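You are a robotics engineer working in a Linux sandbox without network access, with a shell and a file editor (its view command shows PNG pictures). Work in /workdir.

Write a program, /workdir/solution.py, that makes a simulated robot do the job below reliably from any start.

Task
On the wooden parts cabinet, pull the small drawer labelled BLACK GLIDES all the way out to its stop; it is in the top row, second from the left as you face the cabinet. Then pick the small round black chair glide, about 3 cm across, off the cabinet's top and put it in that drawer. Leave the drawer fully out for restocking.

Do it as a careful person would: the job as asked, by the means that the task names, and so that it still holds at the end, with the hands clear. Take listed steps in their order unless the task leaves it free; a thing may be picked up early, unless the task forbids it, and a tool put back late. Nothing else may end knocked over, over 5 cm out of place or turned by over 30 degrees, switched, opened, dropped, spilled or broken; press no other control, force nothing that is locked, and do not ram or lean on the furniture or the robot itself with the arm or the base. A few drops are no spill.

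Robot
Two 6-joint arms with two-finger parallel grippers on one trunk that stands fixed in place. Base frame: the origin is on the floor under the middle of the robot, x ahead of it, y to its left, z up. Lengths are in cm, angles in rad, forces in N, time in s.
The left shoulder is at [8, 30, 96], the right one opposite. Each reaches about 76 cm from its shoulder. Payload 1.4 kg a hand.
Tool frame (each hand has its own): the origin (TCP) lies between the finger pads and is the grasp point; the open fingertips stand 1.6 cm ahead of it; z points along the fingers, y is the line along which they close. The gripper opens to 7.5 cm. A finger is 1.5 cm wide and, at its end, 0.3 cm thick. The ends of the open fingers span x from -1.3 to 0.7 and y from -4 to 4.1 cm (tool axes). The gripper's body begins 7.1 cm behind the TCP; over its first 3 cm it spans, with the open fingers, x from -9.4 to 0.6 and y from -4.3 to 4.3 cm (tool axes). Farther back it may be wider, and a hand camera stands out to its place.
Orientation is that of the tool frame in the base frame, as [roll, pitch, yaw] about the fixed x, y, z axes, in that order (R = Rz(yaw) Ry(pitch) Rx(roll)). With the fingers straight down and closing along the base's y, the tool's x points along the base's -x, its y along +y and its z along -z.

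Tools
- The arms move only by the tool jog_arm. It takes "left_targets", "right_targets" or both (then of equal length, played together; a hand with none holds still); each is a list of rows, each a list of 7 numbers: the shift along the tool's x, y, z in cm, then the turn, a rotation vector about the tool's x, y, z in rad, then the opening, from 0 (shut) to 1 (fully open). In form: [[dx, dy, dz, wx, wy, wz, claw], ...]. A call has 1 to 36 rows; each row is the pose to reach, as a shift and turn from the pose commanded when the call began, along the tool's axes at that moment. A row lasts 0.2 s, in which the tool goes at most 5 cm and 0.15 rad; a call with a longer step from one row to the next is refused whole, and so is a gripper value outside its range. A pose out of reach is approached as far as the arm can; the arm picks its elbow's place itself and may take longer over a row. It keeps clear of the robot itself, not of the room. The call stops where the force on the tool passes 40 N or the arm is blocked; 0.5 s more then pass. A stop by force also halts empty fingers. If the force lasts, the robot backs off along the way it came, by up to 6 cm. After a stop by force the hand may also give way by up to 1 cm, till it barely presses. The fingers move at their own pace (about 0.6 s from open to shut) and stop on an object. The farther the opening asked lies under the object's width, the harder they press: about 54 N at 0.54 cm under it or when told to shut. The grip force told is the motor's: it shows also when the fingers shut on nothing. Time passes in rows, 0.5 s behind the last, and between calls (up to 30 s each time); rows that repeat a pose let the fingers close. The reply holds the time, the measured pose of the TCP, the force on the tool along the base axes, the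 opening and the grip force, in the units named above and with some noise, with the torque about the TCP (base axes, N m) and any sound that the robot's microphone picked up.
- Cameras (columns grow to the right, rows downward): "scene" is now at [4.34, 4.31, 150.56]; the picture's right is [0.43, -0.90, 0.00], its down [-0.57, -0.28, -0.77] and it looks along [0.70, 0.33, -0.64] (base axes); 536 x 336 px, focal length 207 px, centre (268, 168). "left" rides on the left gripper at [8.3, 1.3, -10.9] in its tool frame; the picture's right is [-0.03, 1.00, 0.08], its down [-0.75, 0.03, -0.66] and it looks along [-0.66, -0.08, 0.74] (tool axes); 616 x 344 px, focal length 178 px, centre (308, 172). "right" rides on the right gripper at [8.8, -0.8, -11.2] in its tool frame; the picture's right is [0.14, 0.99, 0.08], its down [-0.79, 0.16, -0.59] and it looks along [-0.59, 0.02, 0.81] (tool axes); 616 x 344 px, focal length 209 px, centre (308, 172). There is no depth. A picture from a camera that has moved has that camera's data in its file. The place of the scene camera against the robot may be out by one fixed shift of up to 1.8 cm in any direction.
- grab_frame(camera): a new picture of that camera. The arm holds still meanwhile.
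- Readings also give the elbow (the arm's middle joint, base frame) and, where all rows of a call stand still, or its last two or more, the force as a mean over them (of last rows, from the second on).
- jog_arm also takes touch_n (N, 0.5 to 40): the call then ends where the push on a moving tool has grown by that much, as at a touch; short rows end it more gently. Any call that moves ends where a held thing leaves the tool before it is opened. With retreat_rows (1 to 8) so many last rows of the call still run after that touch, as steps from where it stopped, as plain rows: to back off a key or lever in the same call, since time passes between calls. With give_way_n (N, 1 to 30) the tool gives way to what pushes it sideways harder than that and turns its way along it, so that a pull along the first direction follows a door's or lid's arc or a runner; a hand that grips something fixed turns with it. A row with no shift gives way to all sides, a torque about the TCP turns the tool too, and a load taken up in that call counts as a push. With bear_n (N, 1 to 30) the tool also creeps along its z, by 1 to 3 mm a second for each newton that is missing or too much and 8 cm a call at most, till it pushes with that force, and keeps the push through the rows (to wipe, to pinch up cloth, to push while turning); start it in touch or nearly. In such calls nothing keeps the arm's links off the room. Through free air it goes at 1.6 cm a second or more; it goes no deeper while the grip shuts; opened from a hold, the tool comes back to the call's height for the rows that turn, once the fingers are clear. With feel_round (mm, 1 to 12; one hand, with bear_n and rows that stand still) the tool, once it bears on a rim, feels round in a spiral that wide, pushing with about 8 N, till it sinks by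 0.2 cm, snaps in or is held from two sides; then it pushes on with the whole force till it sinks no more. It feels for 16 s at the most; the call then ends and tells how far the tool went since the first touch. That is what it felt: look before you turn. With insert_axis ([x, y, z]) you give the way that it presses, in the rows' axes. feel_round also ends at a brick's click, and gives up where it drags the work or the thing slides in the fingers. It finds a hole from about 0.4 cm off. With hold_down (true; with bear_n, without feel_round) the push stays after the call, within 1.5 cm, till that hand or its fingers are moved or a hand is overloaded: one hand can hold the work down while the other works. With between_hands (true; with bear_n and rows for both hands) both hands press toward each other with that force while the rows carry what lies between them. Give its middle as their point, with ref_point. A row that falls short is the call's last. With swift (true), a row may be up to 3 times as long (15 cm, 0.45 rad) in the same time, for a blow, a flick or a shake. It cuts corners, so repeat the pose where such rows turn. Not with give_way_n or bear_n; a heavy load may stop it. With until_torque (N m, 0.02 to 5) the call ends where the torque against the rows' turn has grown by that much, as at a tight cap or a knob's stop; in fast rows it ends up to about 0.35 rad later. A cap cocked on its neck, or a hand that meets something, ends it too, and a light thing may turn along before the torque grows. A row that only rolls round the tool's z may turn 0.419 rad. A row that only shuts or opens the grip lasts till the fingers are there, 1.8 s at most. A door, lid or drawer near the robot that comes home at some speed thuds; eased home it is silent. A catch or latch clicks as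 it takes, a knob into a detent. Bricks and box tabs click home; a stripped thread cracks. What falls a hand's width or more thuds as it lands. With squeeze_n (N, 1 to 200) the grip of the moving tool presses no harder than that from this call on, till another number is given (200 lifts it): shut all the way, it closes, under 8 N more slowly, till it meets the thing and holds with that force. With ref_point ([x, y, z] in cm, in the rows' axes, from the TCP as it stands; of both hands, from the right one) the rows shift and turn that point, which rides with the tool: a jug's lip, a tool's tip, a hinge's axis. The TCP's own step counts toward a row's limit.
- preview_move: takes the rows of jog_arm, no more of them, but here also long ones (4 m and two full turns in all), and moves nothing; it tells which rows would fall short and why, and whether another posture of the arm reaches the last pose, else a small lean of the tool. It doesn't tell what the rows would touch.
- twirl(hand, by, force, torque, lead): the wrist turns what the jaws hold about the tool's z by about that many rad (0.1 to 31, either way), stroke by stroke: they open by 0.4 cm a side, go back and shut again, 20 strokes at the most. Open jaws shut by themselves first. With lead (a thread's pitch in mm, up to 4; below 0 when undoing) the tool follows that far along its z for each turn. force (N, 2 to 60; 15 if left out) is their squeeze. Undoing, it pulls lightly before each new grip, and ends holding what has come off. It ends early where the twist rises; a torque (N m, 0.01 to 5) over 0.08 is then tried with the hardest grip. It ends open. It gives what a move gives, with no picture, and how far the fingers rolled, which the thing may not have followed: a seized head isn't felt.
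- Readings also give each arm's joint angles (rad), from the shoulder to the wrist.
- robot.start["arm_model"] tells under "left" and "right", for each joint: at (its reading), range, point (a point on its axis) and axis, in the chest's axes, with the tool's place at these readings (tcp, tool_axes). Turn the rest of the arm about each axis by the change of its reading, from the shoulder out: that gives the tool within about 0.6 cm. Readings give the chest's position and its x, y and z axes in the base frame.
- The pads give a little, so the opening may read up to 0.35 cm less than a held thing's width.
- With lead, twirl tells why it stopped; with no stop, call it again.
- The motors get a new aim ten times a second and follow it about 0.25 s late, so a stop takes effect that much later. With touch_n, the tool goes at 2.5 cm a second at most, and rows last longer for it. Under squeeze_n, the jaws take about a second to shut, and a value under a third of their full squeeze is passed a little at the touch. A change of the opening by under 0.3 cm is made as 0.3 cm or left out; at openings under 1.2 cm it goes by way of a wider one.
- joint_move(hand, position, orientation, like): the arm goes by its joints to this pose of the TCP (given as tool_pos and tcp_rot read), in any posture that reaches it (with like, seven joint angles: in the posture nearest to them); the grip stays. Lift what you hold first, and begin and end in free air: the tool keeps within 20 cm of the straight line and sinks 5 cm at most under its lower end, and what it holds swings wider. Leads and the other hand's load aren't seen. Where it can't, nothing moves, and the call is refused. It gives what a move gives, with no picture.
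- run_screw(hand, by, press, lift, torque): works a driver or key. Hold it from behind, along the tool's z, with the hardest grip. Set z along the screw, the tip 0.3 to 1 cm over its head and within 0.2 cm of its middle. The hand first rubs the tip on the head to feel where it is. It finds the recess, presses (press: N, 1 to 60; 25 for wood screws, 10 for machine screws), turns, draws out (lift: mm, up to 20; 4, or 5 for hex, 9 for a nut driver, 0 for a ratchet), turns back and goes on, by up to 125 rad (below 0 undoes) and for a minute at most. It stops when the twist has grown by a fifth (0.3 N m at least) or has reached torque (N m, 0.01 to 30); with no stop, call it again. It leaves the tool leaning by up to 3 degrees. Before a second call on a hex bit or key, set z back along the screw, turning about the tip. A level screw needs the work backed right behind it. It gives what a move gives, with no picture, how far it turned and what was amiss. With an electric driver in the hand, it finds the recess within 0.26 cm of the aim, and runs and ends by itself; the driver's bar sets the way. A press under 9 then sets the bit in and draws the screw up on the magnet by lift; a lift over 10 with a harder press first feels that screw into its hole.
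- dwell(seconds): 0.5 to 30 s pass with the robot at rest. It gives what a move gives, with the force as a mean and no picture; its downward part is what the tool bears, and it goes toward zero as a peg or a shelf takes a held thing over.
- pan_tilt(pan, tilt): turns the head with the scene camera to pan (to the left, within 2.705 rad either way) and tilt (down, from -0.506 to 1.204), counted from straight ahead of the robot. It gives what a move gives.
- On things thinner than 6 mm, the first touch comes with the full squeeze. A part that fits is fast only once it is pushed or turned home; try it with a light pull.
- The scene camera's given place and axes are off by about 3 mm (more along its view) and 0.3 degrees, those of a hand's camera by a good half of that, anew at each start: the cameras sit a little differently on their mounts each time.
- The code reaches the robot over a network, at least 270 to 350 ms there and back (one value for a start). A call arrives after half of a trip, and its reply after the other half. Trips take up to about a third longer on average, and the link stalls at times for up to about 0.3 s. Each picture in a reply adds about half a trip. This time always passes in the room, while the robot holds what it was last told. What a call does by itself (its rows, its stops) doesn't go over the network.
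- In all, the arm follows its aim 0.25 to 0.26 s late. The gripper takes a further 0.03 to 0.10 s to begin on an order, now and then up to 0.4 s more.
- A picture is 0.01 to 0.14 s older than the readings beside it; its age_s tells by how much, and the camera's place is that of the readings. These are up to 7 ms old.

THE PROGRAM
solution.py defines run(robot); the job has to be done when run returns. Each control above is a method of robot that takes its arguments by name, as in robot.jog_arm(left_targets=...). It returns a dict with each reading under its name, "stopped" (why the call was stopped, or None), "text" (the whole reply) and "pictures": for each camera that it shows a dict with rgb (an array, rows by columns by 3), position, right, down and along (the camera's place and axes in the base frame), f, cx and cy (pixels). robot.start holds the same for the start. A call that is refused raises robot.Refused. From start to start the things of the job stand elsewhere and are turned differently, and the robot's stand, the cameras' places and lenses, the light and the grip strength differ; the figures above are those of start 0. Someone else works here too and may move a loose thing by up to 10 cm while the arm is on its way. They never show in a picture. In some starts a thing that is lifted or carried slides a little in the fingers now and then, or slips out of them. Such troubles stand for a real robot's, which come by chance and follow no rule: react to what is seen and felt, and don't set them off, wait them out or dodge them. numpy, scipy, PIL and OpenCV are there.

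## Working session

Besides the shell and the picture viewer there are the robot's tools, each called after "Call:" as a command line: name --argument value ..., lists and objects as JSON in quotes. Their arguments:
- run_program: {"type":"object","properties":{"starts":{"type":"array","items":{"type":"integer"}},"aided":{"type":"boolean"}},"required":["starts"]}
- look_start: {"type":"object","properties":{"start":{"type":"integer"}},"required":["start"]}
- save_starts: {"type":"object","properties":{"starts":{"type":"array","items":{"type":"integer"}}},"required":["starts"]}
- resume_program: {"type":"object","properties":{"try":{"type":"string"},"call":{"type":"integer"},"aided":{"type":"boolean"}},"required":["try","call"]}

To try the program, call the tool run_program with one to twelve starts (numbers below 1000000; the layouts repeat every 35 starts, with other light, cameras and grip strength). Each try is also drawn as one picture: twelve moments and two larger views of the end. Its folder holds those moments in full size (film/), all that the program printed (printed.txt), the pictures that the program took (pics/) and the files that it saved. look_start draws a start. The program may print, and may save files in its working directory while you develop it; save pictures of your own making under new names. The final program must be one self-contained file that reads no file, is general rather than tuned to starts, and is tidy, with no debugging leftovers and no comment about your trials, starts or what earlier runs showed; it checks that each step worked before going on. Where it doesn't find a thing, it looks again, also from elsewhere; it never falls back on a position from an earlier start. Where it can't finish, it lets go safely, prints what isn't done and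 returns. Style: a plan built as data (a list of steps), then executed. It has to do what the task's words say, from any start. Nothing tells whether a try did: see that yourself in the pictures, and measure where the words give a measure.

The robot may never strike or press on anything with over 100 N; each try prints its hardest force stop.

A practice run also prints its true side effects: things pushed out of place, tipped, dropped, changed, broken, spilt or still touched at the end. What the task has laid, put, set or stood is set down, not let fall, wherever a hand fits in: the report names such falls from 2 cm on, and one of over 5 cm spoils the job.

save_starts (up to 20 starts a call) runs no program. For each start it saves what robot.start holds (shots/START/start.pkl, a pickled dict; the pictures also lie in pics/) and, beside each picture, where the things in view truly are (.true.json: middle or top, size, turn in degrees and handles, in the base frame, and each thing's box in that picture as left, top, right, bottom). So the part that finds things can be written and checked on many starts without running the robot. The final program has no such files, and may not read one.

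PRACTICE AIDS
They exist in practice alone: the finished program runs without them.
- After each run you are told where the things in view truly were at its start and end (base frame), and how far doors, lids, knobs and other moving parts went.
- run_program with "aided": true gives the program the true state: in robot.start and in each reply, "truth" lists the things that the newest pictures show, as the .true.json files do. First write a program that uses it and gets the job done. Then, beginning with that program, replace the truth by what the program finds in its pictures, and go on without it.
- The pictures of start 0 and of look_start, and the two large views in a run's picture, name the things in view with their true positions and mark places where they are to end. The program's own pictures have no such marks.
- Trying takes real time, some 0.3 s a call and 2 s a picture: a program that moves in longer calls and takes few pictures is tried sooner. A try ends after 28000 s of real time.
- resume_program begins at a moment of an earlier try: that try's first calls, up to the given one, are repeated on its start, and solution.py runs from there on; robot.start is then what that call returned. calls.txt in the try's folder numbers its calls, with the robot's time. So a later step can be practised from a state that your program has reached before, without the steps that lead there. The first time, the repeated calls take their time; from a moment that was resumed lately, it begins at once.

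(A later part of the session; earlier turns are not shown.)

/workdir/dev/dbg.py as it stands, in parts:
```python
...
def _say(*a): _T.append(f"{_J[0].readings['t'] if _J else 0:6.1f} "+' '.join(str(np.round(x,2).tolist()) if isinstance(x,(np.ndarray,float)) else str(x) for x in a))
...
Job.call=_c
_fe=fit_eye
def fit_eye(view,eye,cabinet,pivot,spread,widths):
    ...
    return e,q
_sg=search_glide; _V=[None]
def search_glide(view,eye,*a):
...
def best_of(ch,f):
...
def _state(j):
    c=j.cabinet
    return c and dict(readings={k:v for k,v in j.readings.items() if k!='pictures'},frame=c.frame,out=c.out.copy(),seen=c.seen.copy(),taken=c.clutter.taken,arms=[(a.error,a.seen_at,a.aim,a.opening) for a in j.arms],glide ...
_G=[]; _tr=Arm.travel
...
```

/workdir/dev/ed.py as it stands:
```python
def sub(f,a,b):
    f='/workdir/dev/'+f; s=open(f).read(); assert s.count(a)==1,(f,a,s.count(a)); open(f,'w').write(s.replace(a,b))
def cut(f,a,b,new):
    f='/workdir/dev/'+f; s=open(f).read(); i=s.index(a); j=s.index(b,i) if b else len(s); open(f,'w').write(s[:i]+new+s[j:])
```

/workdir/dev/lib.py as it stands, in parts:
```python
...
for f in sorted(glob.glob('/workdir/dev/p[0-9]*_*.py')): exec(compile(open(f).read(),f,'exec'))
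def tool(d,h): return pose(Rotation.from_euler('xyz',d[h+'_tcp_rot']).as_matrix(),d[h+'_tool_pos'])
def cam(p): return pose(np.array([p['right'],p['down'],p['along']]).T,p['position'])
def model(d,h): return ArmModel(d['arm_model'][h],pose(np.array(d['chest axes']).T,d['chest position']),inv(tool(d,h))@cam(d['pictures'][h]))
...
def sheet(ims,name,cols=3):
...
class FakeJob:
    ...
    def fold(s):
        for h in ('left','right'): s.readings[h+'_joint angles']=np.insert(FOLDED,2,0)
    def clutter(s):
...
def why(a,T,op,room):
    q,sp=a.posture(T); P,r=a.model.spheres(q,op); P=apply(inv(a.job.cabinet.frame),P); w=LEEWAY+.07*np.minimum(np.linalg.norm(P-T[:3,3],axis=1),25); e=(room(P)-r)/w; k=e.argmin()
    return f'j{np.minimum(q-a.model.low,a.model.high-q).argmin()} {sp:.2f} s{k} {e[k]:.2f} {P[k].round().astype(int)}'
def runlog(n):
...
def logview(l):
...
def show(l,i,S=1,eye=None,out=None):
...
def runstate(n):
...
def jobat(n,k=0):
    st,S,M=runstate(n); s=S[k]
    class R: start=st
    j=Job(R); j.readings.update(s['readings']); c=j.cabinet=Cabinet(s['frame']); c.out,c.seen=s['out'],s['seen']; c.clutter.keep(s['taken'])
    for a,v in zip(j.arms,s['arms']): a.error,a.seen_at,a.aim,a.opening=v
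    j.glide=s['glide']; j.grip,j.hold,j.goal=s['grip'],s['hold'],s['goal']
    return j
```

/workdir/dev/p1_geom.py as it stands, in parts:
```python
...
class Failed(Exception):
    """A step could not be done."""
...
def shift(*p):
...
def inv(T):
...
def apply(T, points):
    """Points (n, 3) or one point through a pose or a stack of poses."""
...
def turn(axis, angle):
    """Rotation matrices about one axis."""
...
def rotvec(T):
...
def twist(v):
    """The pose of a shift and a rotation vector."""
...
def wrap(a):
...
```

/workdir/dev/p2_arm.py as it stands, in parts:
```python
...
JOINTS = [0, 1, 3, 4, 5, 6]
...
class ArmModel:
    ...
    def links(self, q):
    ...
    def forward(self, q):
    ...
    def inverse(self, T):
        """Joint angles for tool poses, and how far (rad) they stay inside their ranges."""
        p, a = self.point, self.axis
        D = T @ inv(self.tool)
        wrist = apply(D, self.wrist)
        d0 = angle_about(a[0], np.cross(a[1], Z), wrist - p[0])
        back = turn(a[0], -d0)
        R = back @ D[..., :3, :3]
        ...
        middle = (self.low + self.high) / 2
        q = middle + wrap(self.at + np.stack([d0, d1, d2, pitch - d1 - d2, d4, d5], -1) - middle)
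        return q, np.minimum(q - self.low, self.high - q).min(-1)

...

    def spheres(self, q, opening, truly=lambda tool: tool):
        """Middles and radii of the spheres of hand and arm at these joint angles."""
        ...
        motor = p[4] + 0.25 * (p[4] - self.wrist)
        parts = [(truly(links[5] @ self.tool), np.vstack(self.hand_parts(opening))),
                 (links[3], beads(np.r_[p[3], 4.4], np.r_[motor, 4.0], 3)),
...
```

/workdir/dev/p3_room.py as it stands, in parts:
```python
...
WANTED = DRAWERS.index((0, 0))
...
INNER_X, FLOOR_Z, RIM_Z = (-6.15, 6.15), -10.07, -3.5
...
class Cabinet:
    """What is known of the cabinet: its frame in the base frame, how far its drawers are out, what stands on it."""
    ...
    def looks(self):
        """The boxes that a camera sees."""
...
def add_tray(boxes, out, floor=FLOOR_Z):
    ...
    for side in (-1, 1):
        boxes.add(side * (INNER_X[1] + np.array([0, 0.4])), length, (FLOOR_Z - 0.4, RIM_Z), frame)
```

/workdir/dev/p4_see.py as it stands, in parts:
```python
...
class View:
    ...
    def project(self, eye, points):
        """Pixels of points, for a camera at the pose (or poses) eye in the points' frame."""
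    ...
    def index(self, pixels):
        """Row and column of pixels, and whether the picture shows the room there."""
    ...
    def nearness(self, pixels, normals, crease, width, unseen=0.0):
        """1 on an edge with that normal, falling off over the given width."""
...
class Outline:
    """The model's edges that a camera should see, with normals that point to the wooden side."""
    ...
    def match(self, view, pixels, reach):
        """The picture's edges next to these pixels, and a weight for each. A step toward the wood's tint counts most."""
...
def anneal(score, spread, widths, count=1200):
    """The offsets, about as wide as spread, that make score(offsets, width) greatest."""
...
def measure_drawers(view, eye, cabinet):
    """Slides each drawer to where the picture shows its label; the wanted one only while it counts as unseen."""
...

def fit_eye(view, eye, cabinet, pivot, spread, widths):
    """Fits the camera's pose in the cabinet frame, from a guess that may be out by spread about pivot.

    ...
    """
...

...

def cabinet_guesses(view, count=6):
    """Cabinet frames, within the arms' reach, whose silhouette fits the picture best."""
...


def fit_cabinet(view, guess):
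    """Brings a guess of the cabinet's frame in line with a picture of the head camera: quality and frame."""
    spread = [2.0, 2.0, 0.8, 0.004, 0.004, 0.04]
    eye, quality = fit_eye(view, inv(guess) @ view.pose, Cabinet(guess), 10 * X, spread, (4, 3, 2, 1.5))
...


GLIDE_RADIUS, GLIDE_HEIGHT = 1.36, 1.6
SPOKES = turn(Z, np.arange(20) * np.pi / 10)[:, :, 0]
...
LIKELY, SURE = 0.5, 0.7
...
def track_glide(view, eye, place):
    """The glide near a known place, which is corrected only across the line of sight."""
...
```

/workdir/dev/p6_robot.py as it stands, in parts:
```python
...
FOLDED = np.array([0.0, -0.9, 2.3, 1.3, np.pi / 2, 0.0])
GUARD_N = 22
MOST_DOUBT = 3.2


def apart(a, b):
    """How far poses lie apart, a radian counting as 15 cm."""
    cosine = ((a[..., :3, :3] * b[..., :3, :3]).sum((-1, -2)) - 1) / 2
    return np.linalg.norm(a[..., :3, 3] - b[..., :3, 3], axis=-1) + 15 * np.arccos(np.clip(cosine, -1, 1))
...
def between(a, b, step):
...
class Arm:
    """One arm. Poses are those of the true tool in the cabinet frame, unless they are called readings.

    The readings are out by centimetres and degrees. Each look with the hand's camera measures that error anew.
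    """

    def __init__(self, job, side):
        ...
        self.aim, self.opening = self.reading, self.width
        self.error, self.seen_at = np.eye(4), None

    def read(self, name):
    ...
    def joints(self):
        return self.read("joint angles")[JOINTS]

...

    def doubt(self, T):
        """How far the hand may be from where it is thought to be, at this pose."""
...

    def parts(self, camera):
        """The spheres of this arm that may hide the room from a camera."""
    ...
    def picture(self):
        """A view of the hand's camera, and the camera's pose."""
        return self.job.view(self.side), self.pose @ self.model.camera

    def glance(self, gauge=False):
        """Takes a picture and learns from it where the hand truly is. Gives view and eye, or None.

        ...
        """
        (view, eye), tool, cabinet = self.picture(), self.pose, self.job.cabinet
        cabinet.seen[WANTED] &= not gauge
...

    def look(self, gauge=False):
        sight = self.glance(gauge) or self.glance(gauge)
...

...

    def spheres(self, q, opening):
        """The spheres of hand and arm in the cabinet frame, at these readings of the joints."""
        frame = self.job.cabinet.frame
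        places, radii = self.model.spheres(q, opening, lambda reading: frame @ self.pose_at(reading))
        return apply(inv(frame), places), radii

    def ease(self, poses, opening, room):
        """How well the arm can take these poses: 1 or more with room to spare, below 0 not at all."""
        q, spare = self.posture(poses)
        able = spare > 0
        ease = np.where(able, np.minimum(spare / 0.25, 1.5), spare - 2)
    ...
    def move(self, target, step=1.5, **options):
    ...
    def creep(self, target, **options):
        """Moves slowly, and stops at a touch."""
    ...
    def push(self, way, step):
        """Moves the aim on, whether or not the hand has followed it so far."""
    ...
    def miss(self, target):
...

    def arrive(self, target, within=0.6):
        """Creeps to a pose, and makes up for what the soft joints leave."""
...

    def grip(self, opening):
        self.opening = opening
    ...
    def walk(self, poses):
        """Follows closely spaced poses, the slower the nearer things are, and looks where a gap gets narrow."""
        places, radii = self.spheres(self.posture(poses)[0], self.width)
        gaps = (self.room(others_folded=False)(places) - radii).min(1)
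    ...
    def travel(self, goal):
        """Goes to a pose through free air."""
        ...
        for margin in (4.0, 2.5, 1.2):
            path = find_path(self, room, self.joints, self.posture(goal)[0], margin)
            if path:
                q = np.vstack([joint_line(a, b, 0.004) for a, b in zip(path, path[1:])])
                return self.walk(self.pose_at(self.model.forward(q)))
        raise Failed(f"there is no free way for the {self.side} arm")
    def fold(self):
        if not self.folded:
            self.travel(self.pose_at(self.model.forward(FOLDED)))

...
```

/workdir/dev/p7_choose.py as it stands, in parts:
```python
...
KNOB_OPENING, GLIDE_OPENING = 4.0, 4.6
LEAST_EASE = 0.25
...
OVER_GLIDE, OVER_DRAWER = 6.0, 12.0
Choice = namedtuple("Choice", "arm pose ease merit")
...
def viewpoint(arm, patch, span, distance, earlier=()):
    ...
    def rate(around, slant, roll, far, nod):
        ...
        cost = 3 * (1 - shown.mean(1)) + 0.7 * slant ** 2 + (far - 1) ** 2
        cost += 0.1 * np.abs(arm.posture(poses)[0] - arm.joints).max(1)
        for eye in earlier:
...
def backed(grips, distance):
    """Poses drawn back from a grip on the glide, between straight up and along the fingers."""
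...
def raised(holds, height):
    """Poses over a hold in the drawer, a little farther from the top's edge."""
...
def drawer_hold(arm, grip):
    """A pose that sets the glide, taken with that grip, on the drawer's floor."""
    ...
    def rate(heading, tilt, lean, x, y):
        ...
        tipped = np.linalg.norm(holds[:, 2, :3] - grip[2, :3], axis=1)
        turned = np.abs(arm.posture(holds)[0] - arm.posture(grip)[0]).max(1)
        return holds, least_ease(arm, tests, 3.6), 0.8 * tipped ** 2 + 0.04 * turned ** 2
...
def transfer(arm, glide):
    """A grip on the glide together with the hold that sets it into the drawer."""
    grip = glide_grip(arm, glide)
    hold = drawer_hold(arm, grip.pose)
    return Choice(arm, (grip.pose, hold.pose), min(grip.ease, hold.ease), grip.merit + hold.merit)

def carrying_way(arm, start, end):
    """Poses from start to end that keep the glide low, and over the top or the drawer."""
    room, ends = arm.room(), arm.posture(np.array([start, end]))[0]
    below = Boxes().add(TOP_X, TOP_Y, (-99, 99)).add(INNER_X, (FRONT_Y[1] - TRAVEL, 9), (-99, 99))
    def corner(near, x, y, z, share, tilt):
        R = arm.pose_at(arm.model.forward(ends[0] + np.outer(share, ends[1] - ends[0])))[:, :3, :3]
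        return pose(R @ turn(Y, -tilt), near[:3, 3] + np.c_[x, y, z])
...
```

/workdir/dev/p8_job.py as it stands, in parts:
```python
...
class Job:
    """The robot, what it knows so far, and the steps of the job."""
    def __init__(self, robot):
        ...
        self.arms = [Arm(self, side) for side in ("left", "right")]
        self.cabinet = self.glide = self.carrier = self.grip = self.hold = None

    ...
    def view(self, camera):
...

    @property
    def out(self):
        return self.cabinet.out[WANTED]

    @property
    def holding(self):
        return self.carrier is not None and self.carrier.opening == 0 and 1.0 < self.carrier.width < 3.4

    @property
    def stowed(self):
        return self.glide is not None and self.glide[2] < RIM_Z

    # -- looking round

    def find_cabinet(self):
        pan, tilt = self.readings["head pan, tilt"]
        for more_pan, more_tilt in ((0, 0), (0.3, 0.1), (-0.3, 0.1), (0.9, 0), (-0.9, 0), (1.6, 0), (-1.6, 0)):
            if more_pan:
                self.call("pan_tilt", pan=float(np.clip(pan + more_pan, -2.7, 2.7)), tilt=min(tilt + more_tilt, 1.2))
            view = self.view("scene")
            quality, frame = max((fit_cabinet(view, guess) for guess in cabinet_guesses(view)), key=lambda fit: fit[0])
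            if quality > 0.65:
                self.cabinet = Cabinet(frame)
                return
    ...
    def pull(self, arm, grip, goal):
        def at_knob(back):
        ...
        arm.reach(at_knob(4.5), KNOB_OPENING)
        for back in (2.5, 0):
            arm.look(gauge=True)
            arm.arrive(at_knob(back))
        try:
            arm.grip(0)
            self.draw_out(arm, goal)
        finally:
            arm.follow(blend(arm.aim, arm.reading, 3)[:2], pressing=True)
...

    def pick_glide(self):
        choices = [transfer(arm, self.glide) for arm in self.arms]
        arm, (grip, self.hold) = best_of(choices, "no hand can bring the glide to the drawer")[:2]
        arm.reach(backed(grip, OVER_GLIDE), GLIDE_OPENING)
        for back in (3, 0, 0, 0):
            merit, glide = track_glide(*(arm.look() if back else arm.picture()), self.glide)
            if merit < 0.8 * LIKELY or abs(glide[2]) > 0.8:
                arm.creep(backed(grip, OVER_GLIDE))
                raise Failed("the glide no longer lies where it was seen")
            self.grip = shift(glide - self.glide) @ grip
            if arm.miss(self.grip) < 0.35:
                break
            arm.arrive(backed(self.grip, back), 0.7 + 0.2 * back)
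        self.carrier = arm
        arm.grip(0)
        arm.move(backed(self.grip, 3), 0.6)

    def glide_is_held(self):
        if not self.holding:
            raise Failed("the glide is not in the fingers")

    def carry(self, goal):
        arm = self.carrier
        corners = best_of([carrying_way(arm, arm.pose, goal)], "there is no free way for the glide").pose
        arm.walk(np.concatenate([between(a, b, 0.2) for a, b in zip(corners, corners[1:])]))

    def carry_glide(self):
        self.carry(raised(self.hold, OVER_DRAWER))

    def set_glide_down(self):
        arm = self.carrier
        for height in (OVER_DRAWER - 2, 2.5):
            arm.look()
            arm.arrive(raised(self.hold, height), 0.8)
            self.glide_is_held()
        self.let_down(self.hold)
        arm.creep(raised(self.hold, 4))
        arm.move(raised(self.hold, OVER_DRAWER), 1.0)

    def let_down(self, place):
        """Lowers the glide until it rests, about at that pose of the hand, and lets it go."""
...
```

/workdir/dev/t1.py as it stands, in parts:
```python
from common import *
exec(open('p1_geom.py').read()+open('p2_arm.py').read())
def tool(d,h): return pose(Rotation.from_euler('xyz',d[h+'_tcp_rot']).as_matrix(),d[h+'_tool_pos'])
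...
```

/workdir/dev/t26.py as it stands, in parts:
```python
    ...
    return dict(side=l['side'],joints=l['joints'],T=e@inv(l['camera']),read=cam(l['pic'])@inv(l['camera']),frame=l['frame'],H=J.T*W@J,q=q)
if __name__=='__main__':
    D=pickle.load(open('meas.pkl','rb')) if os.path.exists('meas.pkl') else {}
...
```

```bash
cd /workdir/dev && mkdir -p bak && cp p*.py dbg.py lib.py bak/ && cat > e1.py <<'EOF'
from ed import *
cut('p4_see.py','def fit_eye(','def cabinet_guesses','''Fit = namedtuple("Fit", "quality offsets scatter")


def fit_eye(view, eyes, cabinet, widths, stretch=1.0):
    """Fits a camera's pose in the cabinet frame, and the open drawers with it.

    eyes gives the pose for six offsets, each likely to be about 1 in size; the search is wider by stretch.
    The fit's quality is the share of the model's edges that the picture bears out.
    """
    outline = Outline(view, eyes(np.zeros(6)), cabinet.looks(), 20)
    if len(outline.points) < 40:
        return Fit(0.0, np.zeros(6), np.eye(6))
    few = slice(None, None, len(outline.points) // 350 + 1)
    slide = np.outer((outline.drawer[few] == WANTED) & (cabinet.out[WANTED] > 0) & ~cabinet.seen[WANTED], -Y)
    offsets = anneal(lambda tries, width: view.nearness(
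        view.project(eyes(tries[:, :6]), outline.points[few] + tries[:, 6, None, None] * slide),
        outline.normals[few], outline.crease[few], width, 0.4).mean(1), np.r_[[stretch] * 6, 0.5], widths)
    cabinet.out[WANTED] += offsets[6] * slide.any()
    for reach in (5, 3, 2):
        eye = eyes(offsets[:6])
        measure_drawers(view, eye, cabinet)
        outline = Outline(view, eye, cabinet.looks())
        found, weight = outline.match(view, view.project(eye, outline.points), reach)
        loose = np.intersect1d(np.flatnonzero(cabinet.out > 0), outline.drawer)
        slides = 0.2 * (outline.drawer[:, None] == loose)
        offsets = np.r_[offsets[:6], np.zeros(len(loose))]

        def misses(v):
            points = outline.points - np.outer(slides @ v[6:], Y)
            return ((view.project(eyes(v[:6]), points) - found) * outline.normals).sum(1)

        for _ in range(3):
            trust = 0.22 * np.sqrt(weight) / (1 + (misses(offsets) / (reach - 1)) ** 2)
            solution = optimize.least_squares(lambda v: np.r_[trust * misses(v), v], offsets, max_nfev=3)
            offsets = solution.x
    cabinet.out[loose] += 0.2 * offsets[6:]
    row, column, shown = view.index(found)
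    agree = (weight > 0.2) & (np.abs(misses(offsets)) < 1.3)
    shown &= ~outline.crease & (agree | (view.red[row, column] > 0.5 * np.median(view.red)))
    return Fit((agree & shown).sum() / max(shown.sum(), 50), offsets[:6], inv(solution.jac.T @ solution.jac)[:6, :6])


''')
cut('p4_see.py','    spread = [2.0, 2.0, 0.8, 0.004','GLIDE_RADIUS, GLIDE_HEIGHT =','''    def eyes(offsets):
        change = twist(offsets * [2.0, 2.0, 0.8, 0.004, 0.004, 0.04])
        return shift(10 * X) @ change @ shift(-10 * X) @ inv(guess) @ view.pose

    fit = fit_eye(view, eyes, Cabinet(guess), (4, 3, 2, 1.5))
    frame = view.pose @ inv(eyes(fit.offsets))
    return fit.quality, pose(turn(Z, np.arctan2(frame[1, 0], frame[0, 0])), frame[:3, 3])


''')
f='p6_robot.py'
sub(f,'''MOST_DOUBT = 3.2
''','''MOST_DOUBT = 3.2
# The likely size of an arm's errors, and of their change over a long move: the cabinet's
# frame (shift and turn), the six joints, and the camera's mount (shift and turn).
ERRORS = np.repeat([1.0, 0.007, 0.007, 0.04, 0.17, 0.003], 3)
DRIFT = np.repeat([0.05, 0.001, 0.003, 0.003, 0.02, 0.001], 3)
''')
sub(f,'''The readings are out by centimetres and degrees. Each look with the hand's camera measures that error anew.''',
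 '''The readings are out by centimetres and degrees. A Kalman filter learns the errors from the hand's camera.''')
sub(f,'self.error, self.seen_at = np.eye(4), None','self.error, self.scatter, self.seen_at = 0 * ERRORS, np.diag(ERRORS ** 2), None')
cut(f,'''    @property
    def pose(self):''','    def doubt(','''    @property
    def pose(self):
        return self.pose_at(self.joints)

    def base(self, error):
        """The robot's base frame in the cabinet frame."""
        return twist(error[..., :6]) @ inv(self.job.cabinet.frame)

    def pose_at(self, q):
        return self.base(self.error) @ self.model.forward(q + self.error[6:12])

    def eye(self, error):
        tool = self.base(error) @ self.model.forward(self.joints + error[..., 6:12])
        return tool @ self.model.camera @ twist(error[..., 12:])

    def posture(self, poses):
        """What the joints read at these poses."""
        return self.model.inverse(inv(self.base(self.error)) @ poses) - self.error[6:12]

    def reading_for(self, poses):
        return self.model.forward(self.posture(poses))

''')
sub(f,'''        return self.read("joint angles")[JOINTS]''','''        return self.model.inverse(self.reading)''')
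sub(f,'return self.job.view(self.side), self.pose @ self.model.camera','return self.job.view(self.side), self.eye(self.error)')
cut(f,'        (view, eye), tool, cabinet = self.picture()','    def look(','''        view, cabinet = self.job.view(self.side), self.job.cabinet
        cabinet.seen[WANTED] &= not gauge
        drift = np.diag(DRIFT ** 2) * min(1, self.doubt(self.pose) / 2)
        fits = [self.fit(view, self.scatter + drift)]
        if fits[0][0] < 0.75:
            fits.append(self.fit(view, self.scatter + np.diag(ERRORS ** 2) / 2, 0.2))
        quality, error, scatter, seen = max(fits, key=lambda fit: fit[0])
        if quality < 0.5:
            return None
        if cabinet.seen[WANTED] or not seen.seen[WANTED]:
            seen.out[WANTED] = cabinet.out[WANTED]
        cabinet.out, cabinet.seen = seen.out, seen.seen
        self.error, self.scatter = error, scatter
        self.seen_at = self.pose
        return view, self.eye(error)

    def fit(self, view, scatter, handicap=0.0):
        """What a picture makes of the errors: its quality, the errors, their scatter, and the cabinet as it shows it."""
        causes, cabinet = np.linalg.cholesky(scatter).T, copy.deepcopy(self.job.cabinet)
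        effects = inv(self.eye(self.error)) @ self.eye(self.error + causes)
        causes = np.linalg.qr(np.c_[effects[:, :3, 3], rotvec(effects)])[0].T @ causes
        widths = (10, 7, 5, 3, 2, 2) if np.linalg.norm(rotvec(effects)) > 0.03 else (4, 3, 2, 2)
        fit = fit_eye(view, lambda offsets: self.eye(self.error + offsets @ causes), cabinet, widths, 1.5)
        scatter = scatter + causes.T @ (fit.scatter - np.eye(6)) @ causes
        return fit.quality - handicap, self.error + fit.offsets @ causes, scatter, cabinet

''')
cut(f,'        frame = self.job.cabinet.frame\n        places, radii','    def ease(','''        places, radii = self.model.spheres(q + self.error[6:12], opening)
        return apply(self.base(self.error), places), radii

''')
sub(f,'''        q, spare = self.posture(poses)
''','''        q = self.posture(poses)
        spare = np.minimum(q - self.model.low, self.model.high - q).min(-1)
''')
cut(f,'    def arrive(','    def grip(','''    def expect(self, target, within):
        if self.miss(target) > within:
            raise Failed(f"the {self.side} hand was held up {self.miss(target):.1f} cm from its aim")

    def approach(self, target):
        if not self.creep(target):
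            self.creep(target)
        self.expect(target, 2.0)

    def arrive(self, target, within=0.6):
        """Creeps to a pose. The soft joints overshoot up and down, so the last bit is made in parts."""
        self.approach(shift(min(1, 1 / self.miss(target)) * (self.pose - target)[:3, 3]) @ target)
        for _ in range(7):
            if self.miss(target) < 0.35 * within or np.linalg.norm((self.aim - self.reading)[:3, 3]) > 1.6:
                break
            self.push((target - self.pose)[:3, 3] * [1, 1, 0.55], 0.4)
        self.expect(target, within)

''')
sub(f,'self.spheres(self.posture(poses)[0], self.width)','self.spheres(self.posture(poses), self.width)')
sub(f,'self.posture(goal)[0], margin','self.posture(goal), margin')
sub(f,'self.walk(self.pose_at(self.model.forward(q)))','self.walk(self.pose_at(q))')
sub(f,'self.pose_at(self.model.forward(FOLDED))','self.pose_at(FOLDED)')
f='p2_arm.py'
sub(f,'''"""Joint angles for tool poses, and how far (rad) they stay inside their ranges."""''','''"""Joint angles for tool poses, with the elbow up. Out of reach, the elbow comes out straight."""''')
sub(f,'''        q = middle + wrap(self.at + np.stack([d0, d1, d2, pitch - d1 - d2, d4, d5], -1) - middle)
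        return q, np.minimum(q - self.low, self.high - q).min(-1)''','''        return middle + wrap(self.at + np.stack([d0, d1, d2, pitch - d1 - d2, d4, d5], -1) - middle)''')
sub(f,'opening, truly=lambda tool: tool):','opening):')
sub(f,'(truly(links[5] @ self.tool), np','(links[5] @ self.tool, np')
f='p7_choose.py'
sub(f,'arm.posture(poses)[0] - arm.joints','arm.posture(poses) - arm.joints')
sub(f,'arm.posture(holds)[0] - arm.posture(grip)[0]','arm.posture(holds) - arm.posture(grip)')
sub(f,'arm.posture(np.array([start, end]))[0]','arm.posture(np.array([start, end]))')
sub(f,'arm.pose_at(arm.model.forward(ends[0] + np.outer(share, ends[1] - ends[0])))','arm.pose_at(ends[0] + np.outer(share, ends[1] - ends[0]))')
sub(f,'''    """A grip on the glide together with the hold that sets it into the drawer."""''','''    """A grip on the glide, rated together with the hold that sets it into the drawer."""''')
sub(f,'Choice(arm, (grip.pose, hold.pose), min','Choice(arm, grip.pose, min')
f='p8_job.py'
sub(f,'''        for back in (2.5, 0):
            arm.look(gauge=True)
            arm.arrive(at_knob(back))
''','''        arm.look(gauge=True)
        arm.approach(at_knob(2.8))
        arm.look(gauge=True)
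        arm.arrive(at_knob(2.2), 1.0)
        arm.arrive(at_knob(0))
''')
cut(f,'    def pick_glide(','    def let_down(','''    def pick_glide(self):
        choices = [transfer(arm, self.glide) for arm in self.arms]
        arm, planned = best_of(choices, "no hand can bring the glide to the drawer")[:2]

        def grip_by(view, eye):
            merit, glide = track_glide(view, eye, self.glide)
            if merit < 0.8 * LIKELY or abs(glide[2]) > 0.8:
                arm.creep(backed(planned, OVER_GLIDE))
                raise Failed("the glide no longer lies where it was seen")
            return shift(glide - self.glide) @ planned

        arm.reach(backed(planned, OVER_GLIDE), GLIDE_OPENING)
        arm.approach(backed(grip_by(*arm.look()), 3.5))
        for _ in range(3):
            self.taken_at = grip_by(*arm.picture())
            if arm.miss(self.taken_at) < 0.35:
                break
            arm.arrive(self.taken_at, 0.7)
        self.carrier = arm
        arm.grip(0)
        arm.move(backed(self.taken_at, 3), 0.6)

    def glide_is_held(self):
        if not self.holding:
            raise Failed("the glide is not in the fingers")

    def carry(self, goal):
        arm, corners, ease, _ = carrying_way(self.carrier, self.carrier.pose, goal)
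        if ease > LEAST_EASE:
            arm.walk(np.concatenate([between(a, b, 0.2) for a, b in zip(corners, corners[1:])]))
        else:
            arm.travel(goal)

    def carry_glide(self):
        self.hold = best_of([drawer_hold(self.carrier, self.taken_at)], "the hand can't get into the drawer").pose
        self.carry(raised(self.hold, OVER_DRAWER))

    def set_glide_down(self):
        arm = self.carrier
        for height in (OVER_DRAWER - 2, 2.5):
            arm.look()
            arm.approach(raised(self.hold, height))
            self.glide_is_held()
        self.let_down(self.hold)
        arm.creep(raised(self.hold, 4))
        arm.move(raised(self.hold, OVER_DRAWER), 1.0)

''')
s=open(f).read().replace('self.grip','self.taken_at'); open(f,'w').write(s)
sub('p3_room.py',"(FLOOR_Z - 0.4, RIM_Z), frame)","(FLOOR_Z - 0.4, RIM_Z), frame, outlined=out > 8)")
cut('dbg.py','_fe=fit_eye','_sg=search_glide','''_fc=fit_cabinet
def fit_cabinet(v,g):
    r=_fc(v,g); _say('scene',float(r[0])); return r
_af=Arm.fit; _gl=Arm.glance; _Q=[]
def _f(self,view,*a):
    r=_af(self,view,*a); _Q.append(r); _V[0]=view; return r
Arm.fit=_f
def _g(a,gauge=False):
    _Q.clear(); j=a.job; c=j.cabinet; T0=a.pose; x0,P0,o0=a.error,a.scatter,c.out.copy(); r=_gl(a,gauge); T=a.pose; b=max(_Q,key=lambda f:f[0])
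    _say('LOOK',len(_L),a.side[0],'q',*[float(f[0]) for f in _Q],'d',T[:3,3]-T0[:3,3],np.degrees(rotvec(T@inv(T0))).round(1),'dq',np.degrees(a.error[9:12]).round(1),'out',float(c.out[WANTED]))
    p=dict(j.readings['pictures'][a.side]); p['rgb']=np.array(p['rgb'])
    _L.append(dict(pic=p,hidden=np.packbits(_V[0].hidden),eye0=a.eye(x0),eye=a.eye(b[1]),q=b[0],out0=o0,out=b[3].out.copy(),side=a.side,joints=a.joints,width=a.width,camera=a.model.camera,frame=c.frame,prior=(x0,P0),gauge=gauge,taken=np.packbits(c.clutter.taken),t=j.readings['t']))
    return r
Arm.glance=_g
''')
sub('dbg.py','(a.error,a.seen_at,a.aim,a.opening)','(a.error,a.scatter,a.seen_at,a.aim,a.opening)')
sub('dbg.py','grip=j.grip','grip=j.taken_at')
sub('lib.py','a.error,a.seen_at,a.aim,a.opening=v','a.error,a.scatter,a.seen_at,a.aim,a.opening=v')
sub('lib.py','j.grip,j.hold','j.taken_at,j.hold')
sub('lib.py',"s.readings[h+'_joint angles']=np.insert(FOLDED,2,0)","T=s.arms[h=='right'].model.forward(FOLDED); s.readings[h+'_tool_pos']=T[:3,3]; s.readings[h+'_tcp_rot']=Rotation.from_matrix(T[:3,:3]).as_euler('xyz')")
sub('lib.py',"q,sp=a.posture(T); P,r=a.model.spheres(q,op); P=apply(inv(a.job.cabinet.frame),P);","q=a.posture(T); sp=np.minimum(q-a.model.low,a.model.high-q).min(); P,r=a.spheres(q,op);")
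EOF
python3 e1.py && ./mk.sh && cat > t31.py <<'EOF'
# replay the looks of a run through the filter
from lib import *
def replay(n):
    st=runstate(n)[0]; L=runlog(n)[1]
    class R: start=st
    j=Job(R); j.cabinet=Cabinet(L[0]['frame']); out=[]
    for i,l in enumerate(L):
        if l['q']==0: continue
        a=j.arms[l['side']=='right']; T=cam(l['pic'])@inv(a.model.camera); h=l['side']
        j.readings[h+'_tool_pos']=T[:3,3]; j.readings[h+'_tcp_rot']=Rotation.from_matrix(T[:3,:3]).as_euler('xyz')
        v=logview(l); j.view=lambda c:v; j.cabinet.out[WANTED]=l['out0'][WANTED]; T0=a.pose; t=time.time()
        r=a.glance(abs(l['out0'][WANTED]-l['out'][WANTED])>.2); T=a.pose; To=l['eye']@inv(l['camera'])
        q=a.fit(v,a.scatter)[0]
        out.append((i,dict(l,eye=a.eye(a.error),out=j.cabinet.out.copy(),q=q)))
        print(i,h[0],f"q {l['q']:.2f}->{q:.2f}",bool(r),'d',(T-T0)[:3,3].round(2),np.degrees(rotvec(T@inv(T0))).round(1),'vs old',apart(T,To).round(2),'dq',np.degrees(a.error[9:12]).round(1),'cam',a.error[12:15].round(2),f'{time.time()-t:.1f}s')
    return dict(out)
if __name__=='__main__':
    o=replay(sys.argv[1])
    if len(sys.argv)>2: sheet([show(o[i],i,2) for i in eval(sys.argv[2])],'a',1)
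EOF
python3 t31.py 016_start5 "[16]"; python3 t31.py 016_start7 | tail -12
```

```text
built
0 l q 0.73->0.88 True d [ 0.05 -0.3   0.18] [-0.  -0.1 -0.6] vs old 1.3 dq [-0.  -0.3 -0.5] cam [-0.01  0.01 -0.  ] 1.1s
1 l q 1.00->0.99 True d [1.4  0.55 0.04] [ 1.2  0.7 -0.2] vs old 1.25 dq [ 1.1 -0.3 -1.2] cam [-0.04 -0.06 -0.04] 0.8s
2 l q 0.95->0.89 True d [ 0.06 -0.06  0.07] [-0.2 -0.1 -0.1] vs old 0.68 dq [ 1.2 -0.3 -0.9] cam [-0.03 -0.06 -0.07] 1.2s
3 l q 0.96->0.99 True d [ 0.08 -0.17  0.12] [0.2 0.7 0.2] vs old 0.36 dq [ 1.7 -0.2 -0.7] cam [-0.01  0.   -0.07] 1.2s
4 l q 0.85->0.88 True d [ 0.01 -0.01  0.05] [ 0. -0.  0.] vs old 0.39 dq [ 1.6 -0.2 -0.7] cam [-0.02 -0.   -0.07] 1.2s
5 r q 0.99->1.00 True d [ 1.85 -0.73 -0.12] [ 0.  -3.7  0.6] vs old 0.49 dq [-1.1  0.3 -2.6] cam [-0.04 -0.   -0.02] 1.4s
6 r q 0.99->1.00 True d [0.35 0.14 0.02] [-1.2 -0.1 -0.1] vs old 0.27 dq [ 0.5  0.3 -4. ] cam [-0.03 -0.06 -0.04] 1.3s
7 r q 0.99->1.00 True d [ 0.02  0.04 -0.  ] [-0.2  0.   0. ] vs old 0.22 dq [ 0.7  0.3 -4.2] cam [-0.03 -0.08 -0.05] 1.3s
8 r q 0.98->0.98 True d [-0.2  0.3  0.1] [0.2 0.1 0.7] vs old 0.22 dq [ 1.2  0.3 -5. ] cam [-0.06 -0.08 -0.11] 1.8s
9 r q 0.99->0.97 True d [ 0.18 -0.11 -0.1 ] [-0.2 -0.  -0.2] vs old 0.44 dq [ 1.3  0.5 -5.2] cam [-0.05 -0.07 -0.1 ] 1.4s
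10 l q 1.00->0.86 True d [ 0.02 -0.   -0.01] [0.  0.  0.2] vs old 1.31 dq [ 1.7 -0.2 -0.5] cam [-0.02  0.   -0.08] 1.1s
11 l q 0.99->0.96 True d [ 0.05 -0.02  0.06] [ 0.2  0.1 -0.1] vs old 0.19 dq [ 1.8 -0.1 -0.6] cam [-0.01  0.02 -0.08] 1.1s
12 l q 0.97->0.95 True d [-0.08 -0.05 -0.08] [ 0.   0.2 -0. ] vs old 0.38 dq [ 1.9  0.  -0.6] cam [ 0.01  0.02 -0.09] 1.1s
13 r q 0.76->0.81 True d [-0.2   0.06 -0.17] [-0.2  0.1  0.2] vs old 0.89 dq [ 1.3  0.6 -5.1] cam [-0.02 -0.07 -0.12] 1.0s
16 r q 0.55->0.90 True d [0.03 0.04 0.23] [ 0.1 -0.2 -0. ] vs old 3.95 dq [ 1.2  0.6 -5. ] cam [-0.01 -0.04 -0.11] 1.1s
0 l q 0.97->0.86 True d [-1.11  1.18 -0.16] [-1.   0.9  1.8] vs old 0.9 dq [1.9 0.9 1.4] cam [ 0.02 -0.03  0.01] 1.8s
1 l q 0.99->0.99 True d [ 0.5   0.52 -0.24] [-0.2  0.6 -0.2] vs old 0.2 dq [3.  0.6 1.5] cam [-0.08 -0.12 -0.05] 1.2s
2 l q 0.99->0.99 True d [0.13 0.07 0.01] [-0.3 -0.1 -0.2] vs old 0.2 dq [3.4 0.6 1.9] cam [-0.03 -0.12 -0.05] 1.7s
3 l q 0.97->0.97 True d [ 0.    0.02 -0.02] [-0.1 -0.  -0. ] vs old 0.18 dq [3.5 0.6 2. ] cam [-0.02 -0.12 -0.05] 1.6s
4 l q 0.97->0.97 True d [-0.23  0.25  0.11] [0.5 0.2 0.5] vs old 0.27 dq [4.  1.  2.8] cam [-0.   -0.13 -0.11] 1.5s
5 l q 0.95->0.91 True d [ 0.29 -0.05  0.04] [-0.  -0.1 -0.2] vs old 0.35 dq [3.8 0.8 3. ] cam [-0.01 -0.12 -0.13] 1.3s
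6 l q 0.88->0.89 True d [-0.06  0.08  0.04] [ 0.  -0.   0.2] vs old 0.28 dq [3.8 0.8 3. ] cam [-0.01 -0.13 -0.12] 1.3s
7 l q 0.95->0.96 True d [-0.12  0.05 -0.18] [-0.1  0.1  0. ] vs old 0.24 dq [3.8 0.9 2.9] cam [ 0.02 -0.12 -0.14] 1.3s
10 l q 0.70->0.74 True d [-0.06  0.12  0.05] [ 0.1 -0.   0.1] vs old 1.01 dq [3.8 1.  2.9] cam [ 0.02 -0.1  -0.18] 1.8s
11 l q 0.76->0.92 True d [-0.04  0.02 -0.02] [-0.1  0.3  0.1] vs old 0.92 dq [4.  1.2 2.9] cam [ 0.02 -0.1  -0.18] 1.7s
12 l q 0.92->0.94 True d [ 0.09 -0.08 -0.1 ] [-0.2 -0.2 -0.1] vs old 0.3 dq [3.9 0.9 2.9] cam [ 0.08 -0.08 -0.24] 1.2s
13 l q 0.99->0.99 True d [-0.06 -0.01 -0.09] [-0.1 -0.   0. ] vs old 0.27 dq [3.8 0.8 2.9] cam [ 0.07 -0.06 -0.24] 1.3s
```

View /workdir/pics/a.png

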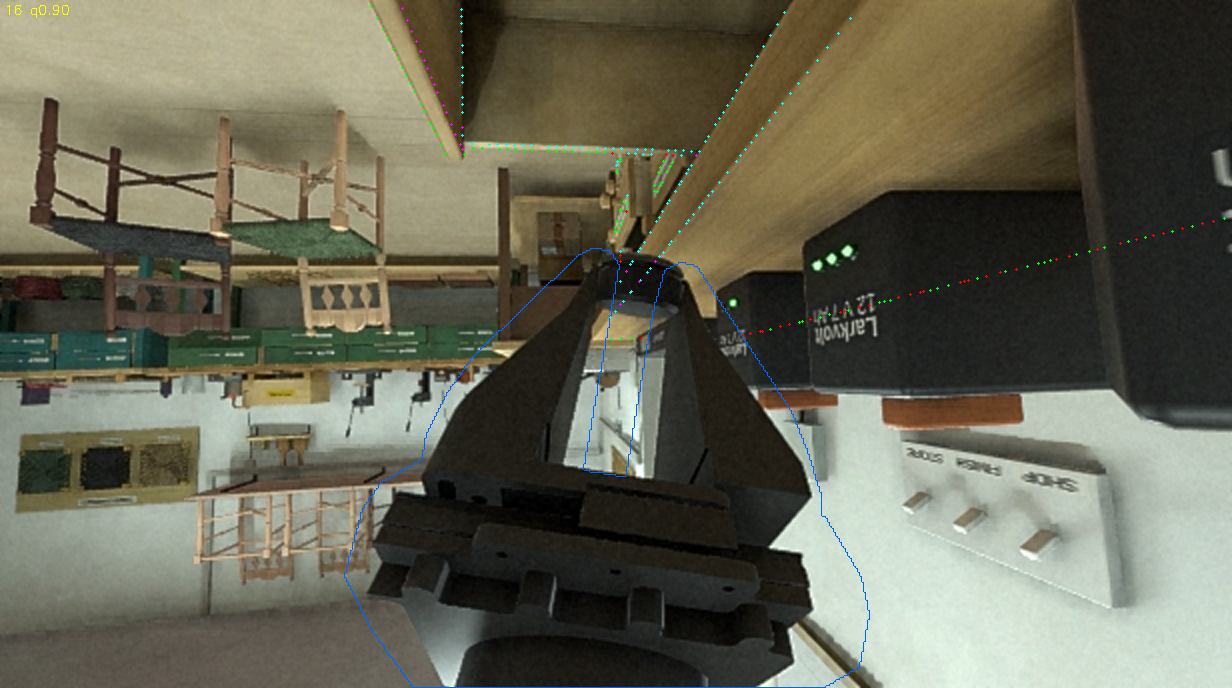

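```bash
cd /workdir/dev && python3 - <<'EOF'
from t31 import *
import io,contextlib
with contextlib.redirect_stdout(io.StringIO()): o=replay('016_start5')
sheet([show(o[i],i,1) for i in (0,1,2,10)],'a',2)
EOF
```

```text
(no output)
```

View /workdir/pics/a.png

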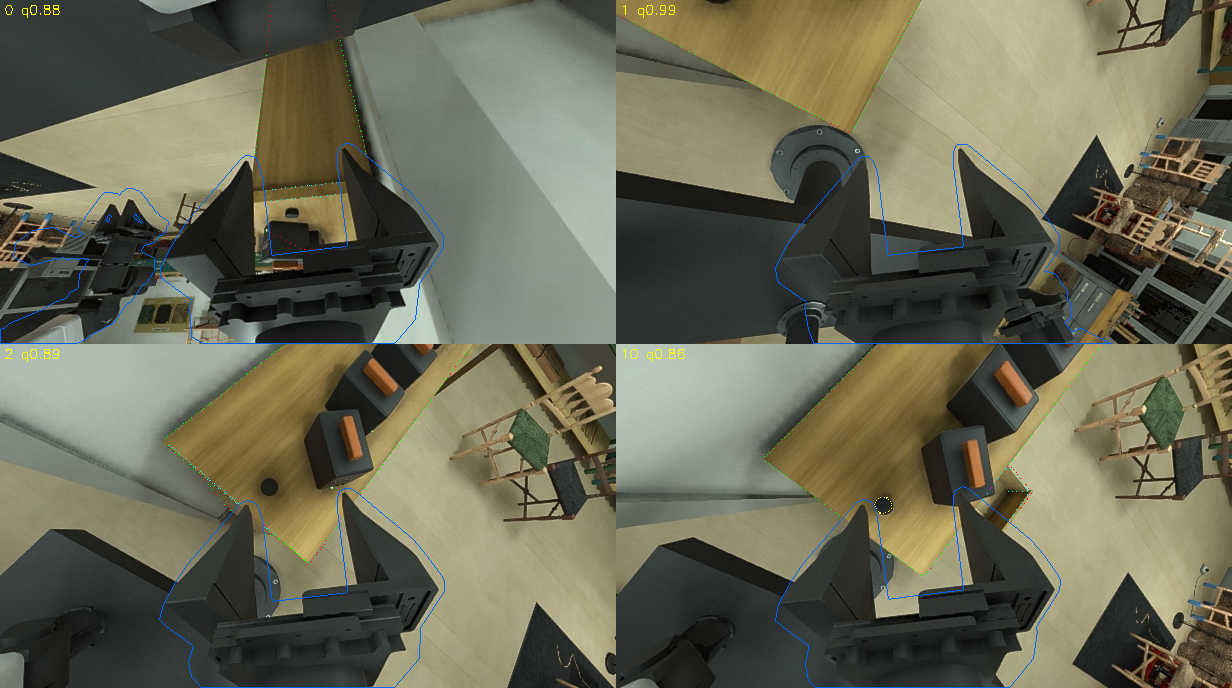

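```bash
cd /workdir/dev && cat > e2.py <<'EOF'
from ed import *
f='p6_robot.py'
cut(f,'        drift = np.diag(DRIFT ** 2)','        if quality < 0.5:','''        drift, fits = DRIFT ** 2 * min(1, self.doubt(self.pose) / 2), []
        for distrust, handicap in ((0, 0), (0.4, 0.05), (1, 0.2)):
            if all(fit[0] < 0.98 - handicap for fit in fits):
                fits.append(self.fit(view, self.scatter + np.diag(drift + (distrust * ERRORS) ** 2), handicap))
        quality, error, scatter, seen = max(fits, key=lambda fit: fit[0])
''')
sub(f,'handicap=0.0):','handicap):')
EOF
python3 e2.py; sed -i 's/q=a.fit(v,a.scatter)\[0\]/q=a.fit(v,a.scatter,0)[0]/' t31.py; python3 t31.py 016_start5 "[0]"
```

```text
0 l q 0.73->0.90 True d [ 0.05 -0.3   0.18] [-0.  -0.1 -0.6] vs old 1.3 dq [-0.  -0.3 -0.5] cam [-0.01  0.01 -0.  ] 2.3s
1 l q 1.00->0.97 True d [1.4  0.55 0.04] [ 1.2  0.7 -0.2] vs old 1.25 dq [ 1.1 -0.3 -1.2] cam [-0.04 -0.06 -0.04] 0.8s
2 l q 0.95->0.96 True d [ 0.14 -0.24  0.26] [-0.   0.1 -0. ] vs old 0.37 dq [ 1.2 -0.3 -1.1] cam [-0.02 -0.06 -0.05] 1.5s
3 l q 0.96->0.97 True d [ 0.01 -0.1   0.06] [0.3 0.7 0.2] vs old 0.2 dq [ 1.6 -0.1 -0.7] cam [ 0.01 -0.01 -0.04] 1.0s
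4 l q 0.85->0.87 True d [ 0.01 -0.    0.01] [-0. -0.  0.] vs old 0.26 dq [ 1.6 -0.1 -0.7] cam [ 0.01 -0.01 -0.04] 1.5s
5 r q 0.99->1.00 True d [ 1.86 -0.71 -0.08] [-0.1 -3.7  0.7] vs old 0.4 dq [-0.8  0.4 -2.8] cam [-0.04  0.   -0.02] 1.2s
6 r q 0.99->1.00 True d [ 0.31  0.14 -0.  ] [-1.1 -0.1 -0. ] vs old 0.23 dq [ 0.6  0.4 -4.1] cam [-0.03 -0.06 -0.04] 1.3s
7 r q 0.99->1.00 True d [ 0.02  0.02 -0.01] [-0.1  0.   0. ] vs old 0.2 dq [ 0.7  0.4 -4.2] cam [-0.03 -0.07 -0.05] 1.2s
8 r q 0.98->0.98 True d [-0.2   0.29  0.09] [0.3 0.1 0.7] vs old 0.22 dq [ 1.2  0.3 -5. ] cam [-0.06 -0.08 -0.1 ] 2.1s
9 r q 0.99->0.97 True d [ 0.18 -0.11 -0.1 ] [-0.2 -0.  -0.2] vs old 0.43 dq [ 1.3  0.5 -5.2] cam [-0.05 -0.06 -0.1 ] 1.4s
10 l q 1.00->0.86 True d [ 0.03  0.01 -0.03] [0.  0.  0.2] vs old 1.4 dq [ 1.6 -0.1 -0.6] cam [ 0.01 -0.01 -0.05] 1.6s
11 l q 0.99->0.96 True d [ 0.04 -0.01  0.03] [ 0.1  0.  -0.1] vs old 0.09 dq [ 1.7 -0.  -0.7] cam [ 0.02  0.01 -0.04] 1.2s
12 l q 0.97->0.96 True d [-0.07 -0.05 -0.08] [ 0.   0.1 -0. ] vs old 0.35 dq [ 1.8  0.  -0.8] cam [ 0.05  0.   -0.04] 1.1s
13 r q 0.76->0.78 True d [-0.3  -0.06 -0.15] [-0.3 -0.   0.2] vs old 0.81 dq [ 1.5  0.6 -5.3] cam [-0.04 -0.06 -0.11] 2.0s
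16 r q 0.55->0.89 True d [0.09 0.21 0.24] [ 0.2 -0.3 -0. ] vs old 3.99 dq [ 1.4  0.6 -5. ] cam [-0.02 -0.05 -0.1 ] 1.8s
```

View /workdir/pics/a.png

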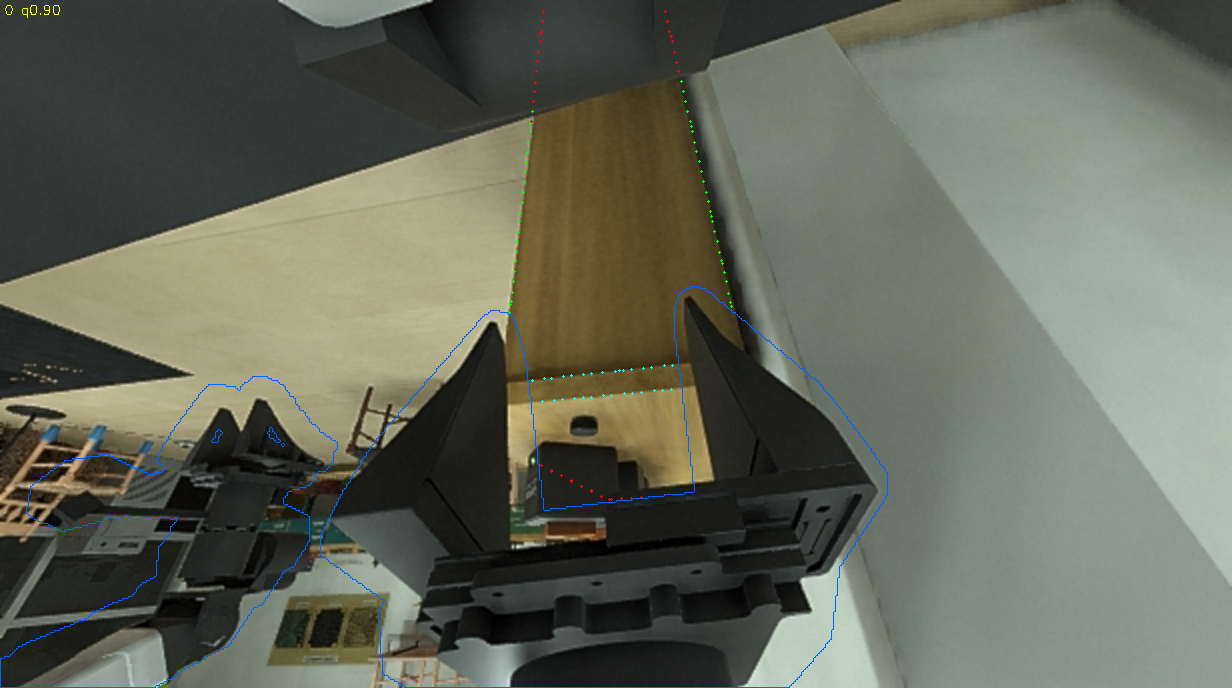

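```bash
cd /workdir/dev && python3 - <<'EOF'
from t31 import *
import io,contextlib
with contextlib.redirect_stdout(io.StringIO()): o=replay('016_start5')
L=runlog('016_start5')[1]
sheet([show(x,10,3)[:740,420:1280] for x in (o[10],L[10])],'a',2)
print(o[10]['eye'][:3,3],L[10]['eye'][:3,3],L[10]['out'][WANTED],L[10]['pic'].get('age_s'))
EOF
grep -B3 "LOOK 10" /workdir/runs/016_start5/log.txt | cut -c1-200
```

```text
[-19.54453612  14.21703357  31.21628857] [-19.54907103  15.53004843  31.05792052] 16.34491458812196 0.043
 130.7 CHOOSE bring its camera there [('l',1,-0.65),('r',1,-1.17)] -> l [-18.9,10,17.9] z[0.52,0.18,-0.83] y[0.71,-0.64,0.3]
 140.1   jog r 34  [-37.91,-40.73,3.92] lag [0.4,0.1,0.3] F [1,-1,2] w 7.5 
 152.7   jog l 36  [-18.85,10.15,18.16] lag [0,-0,0.3] F [1,1,2] w 7.5 
 152.7 LOOK 10 l q 1.0 d [0.55,1.08,-0.23] [-0.7,0,0.1] err [1.6,0.6,0.4] [-0.6,1.9,-0.4] out 16.34
```

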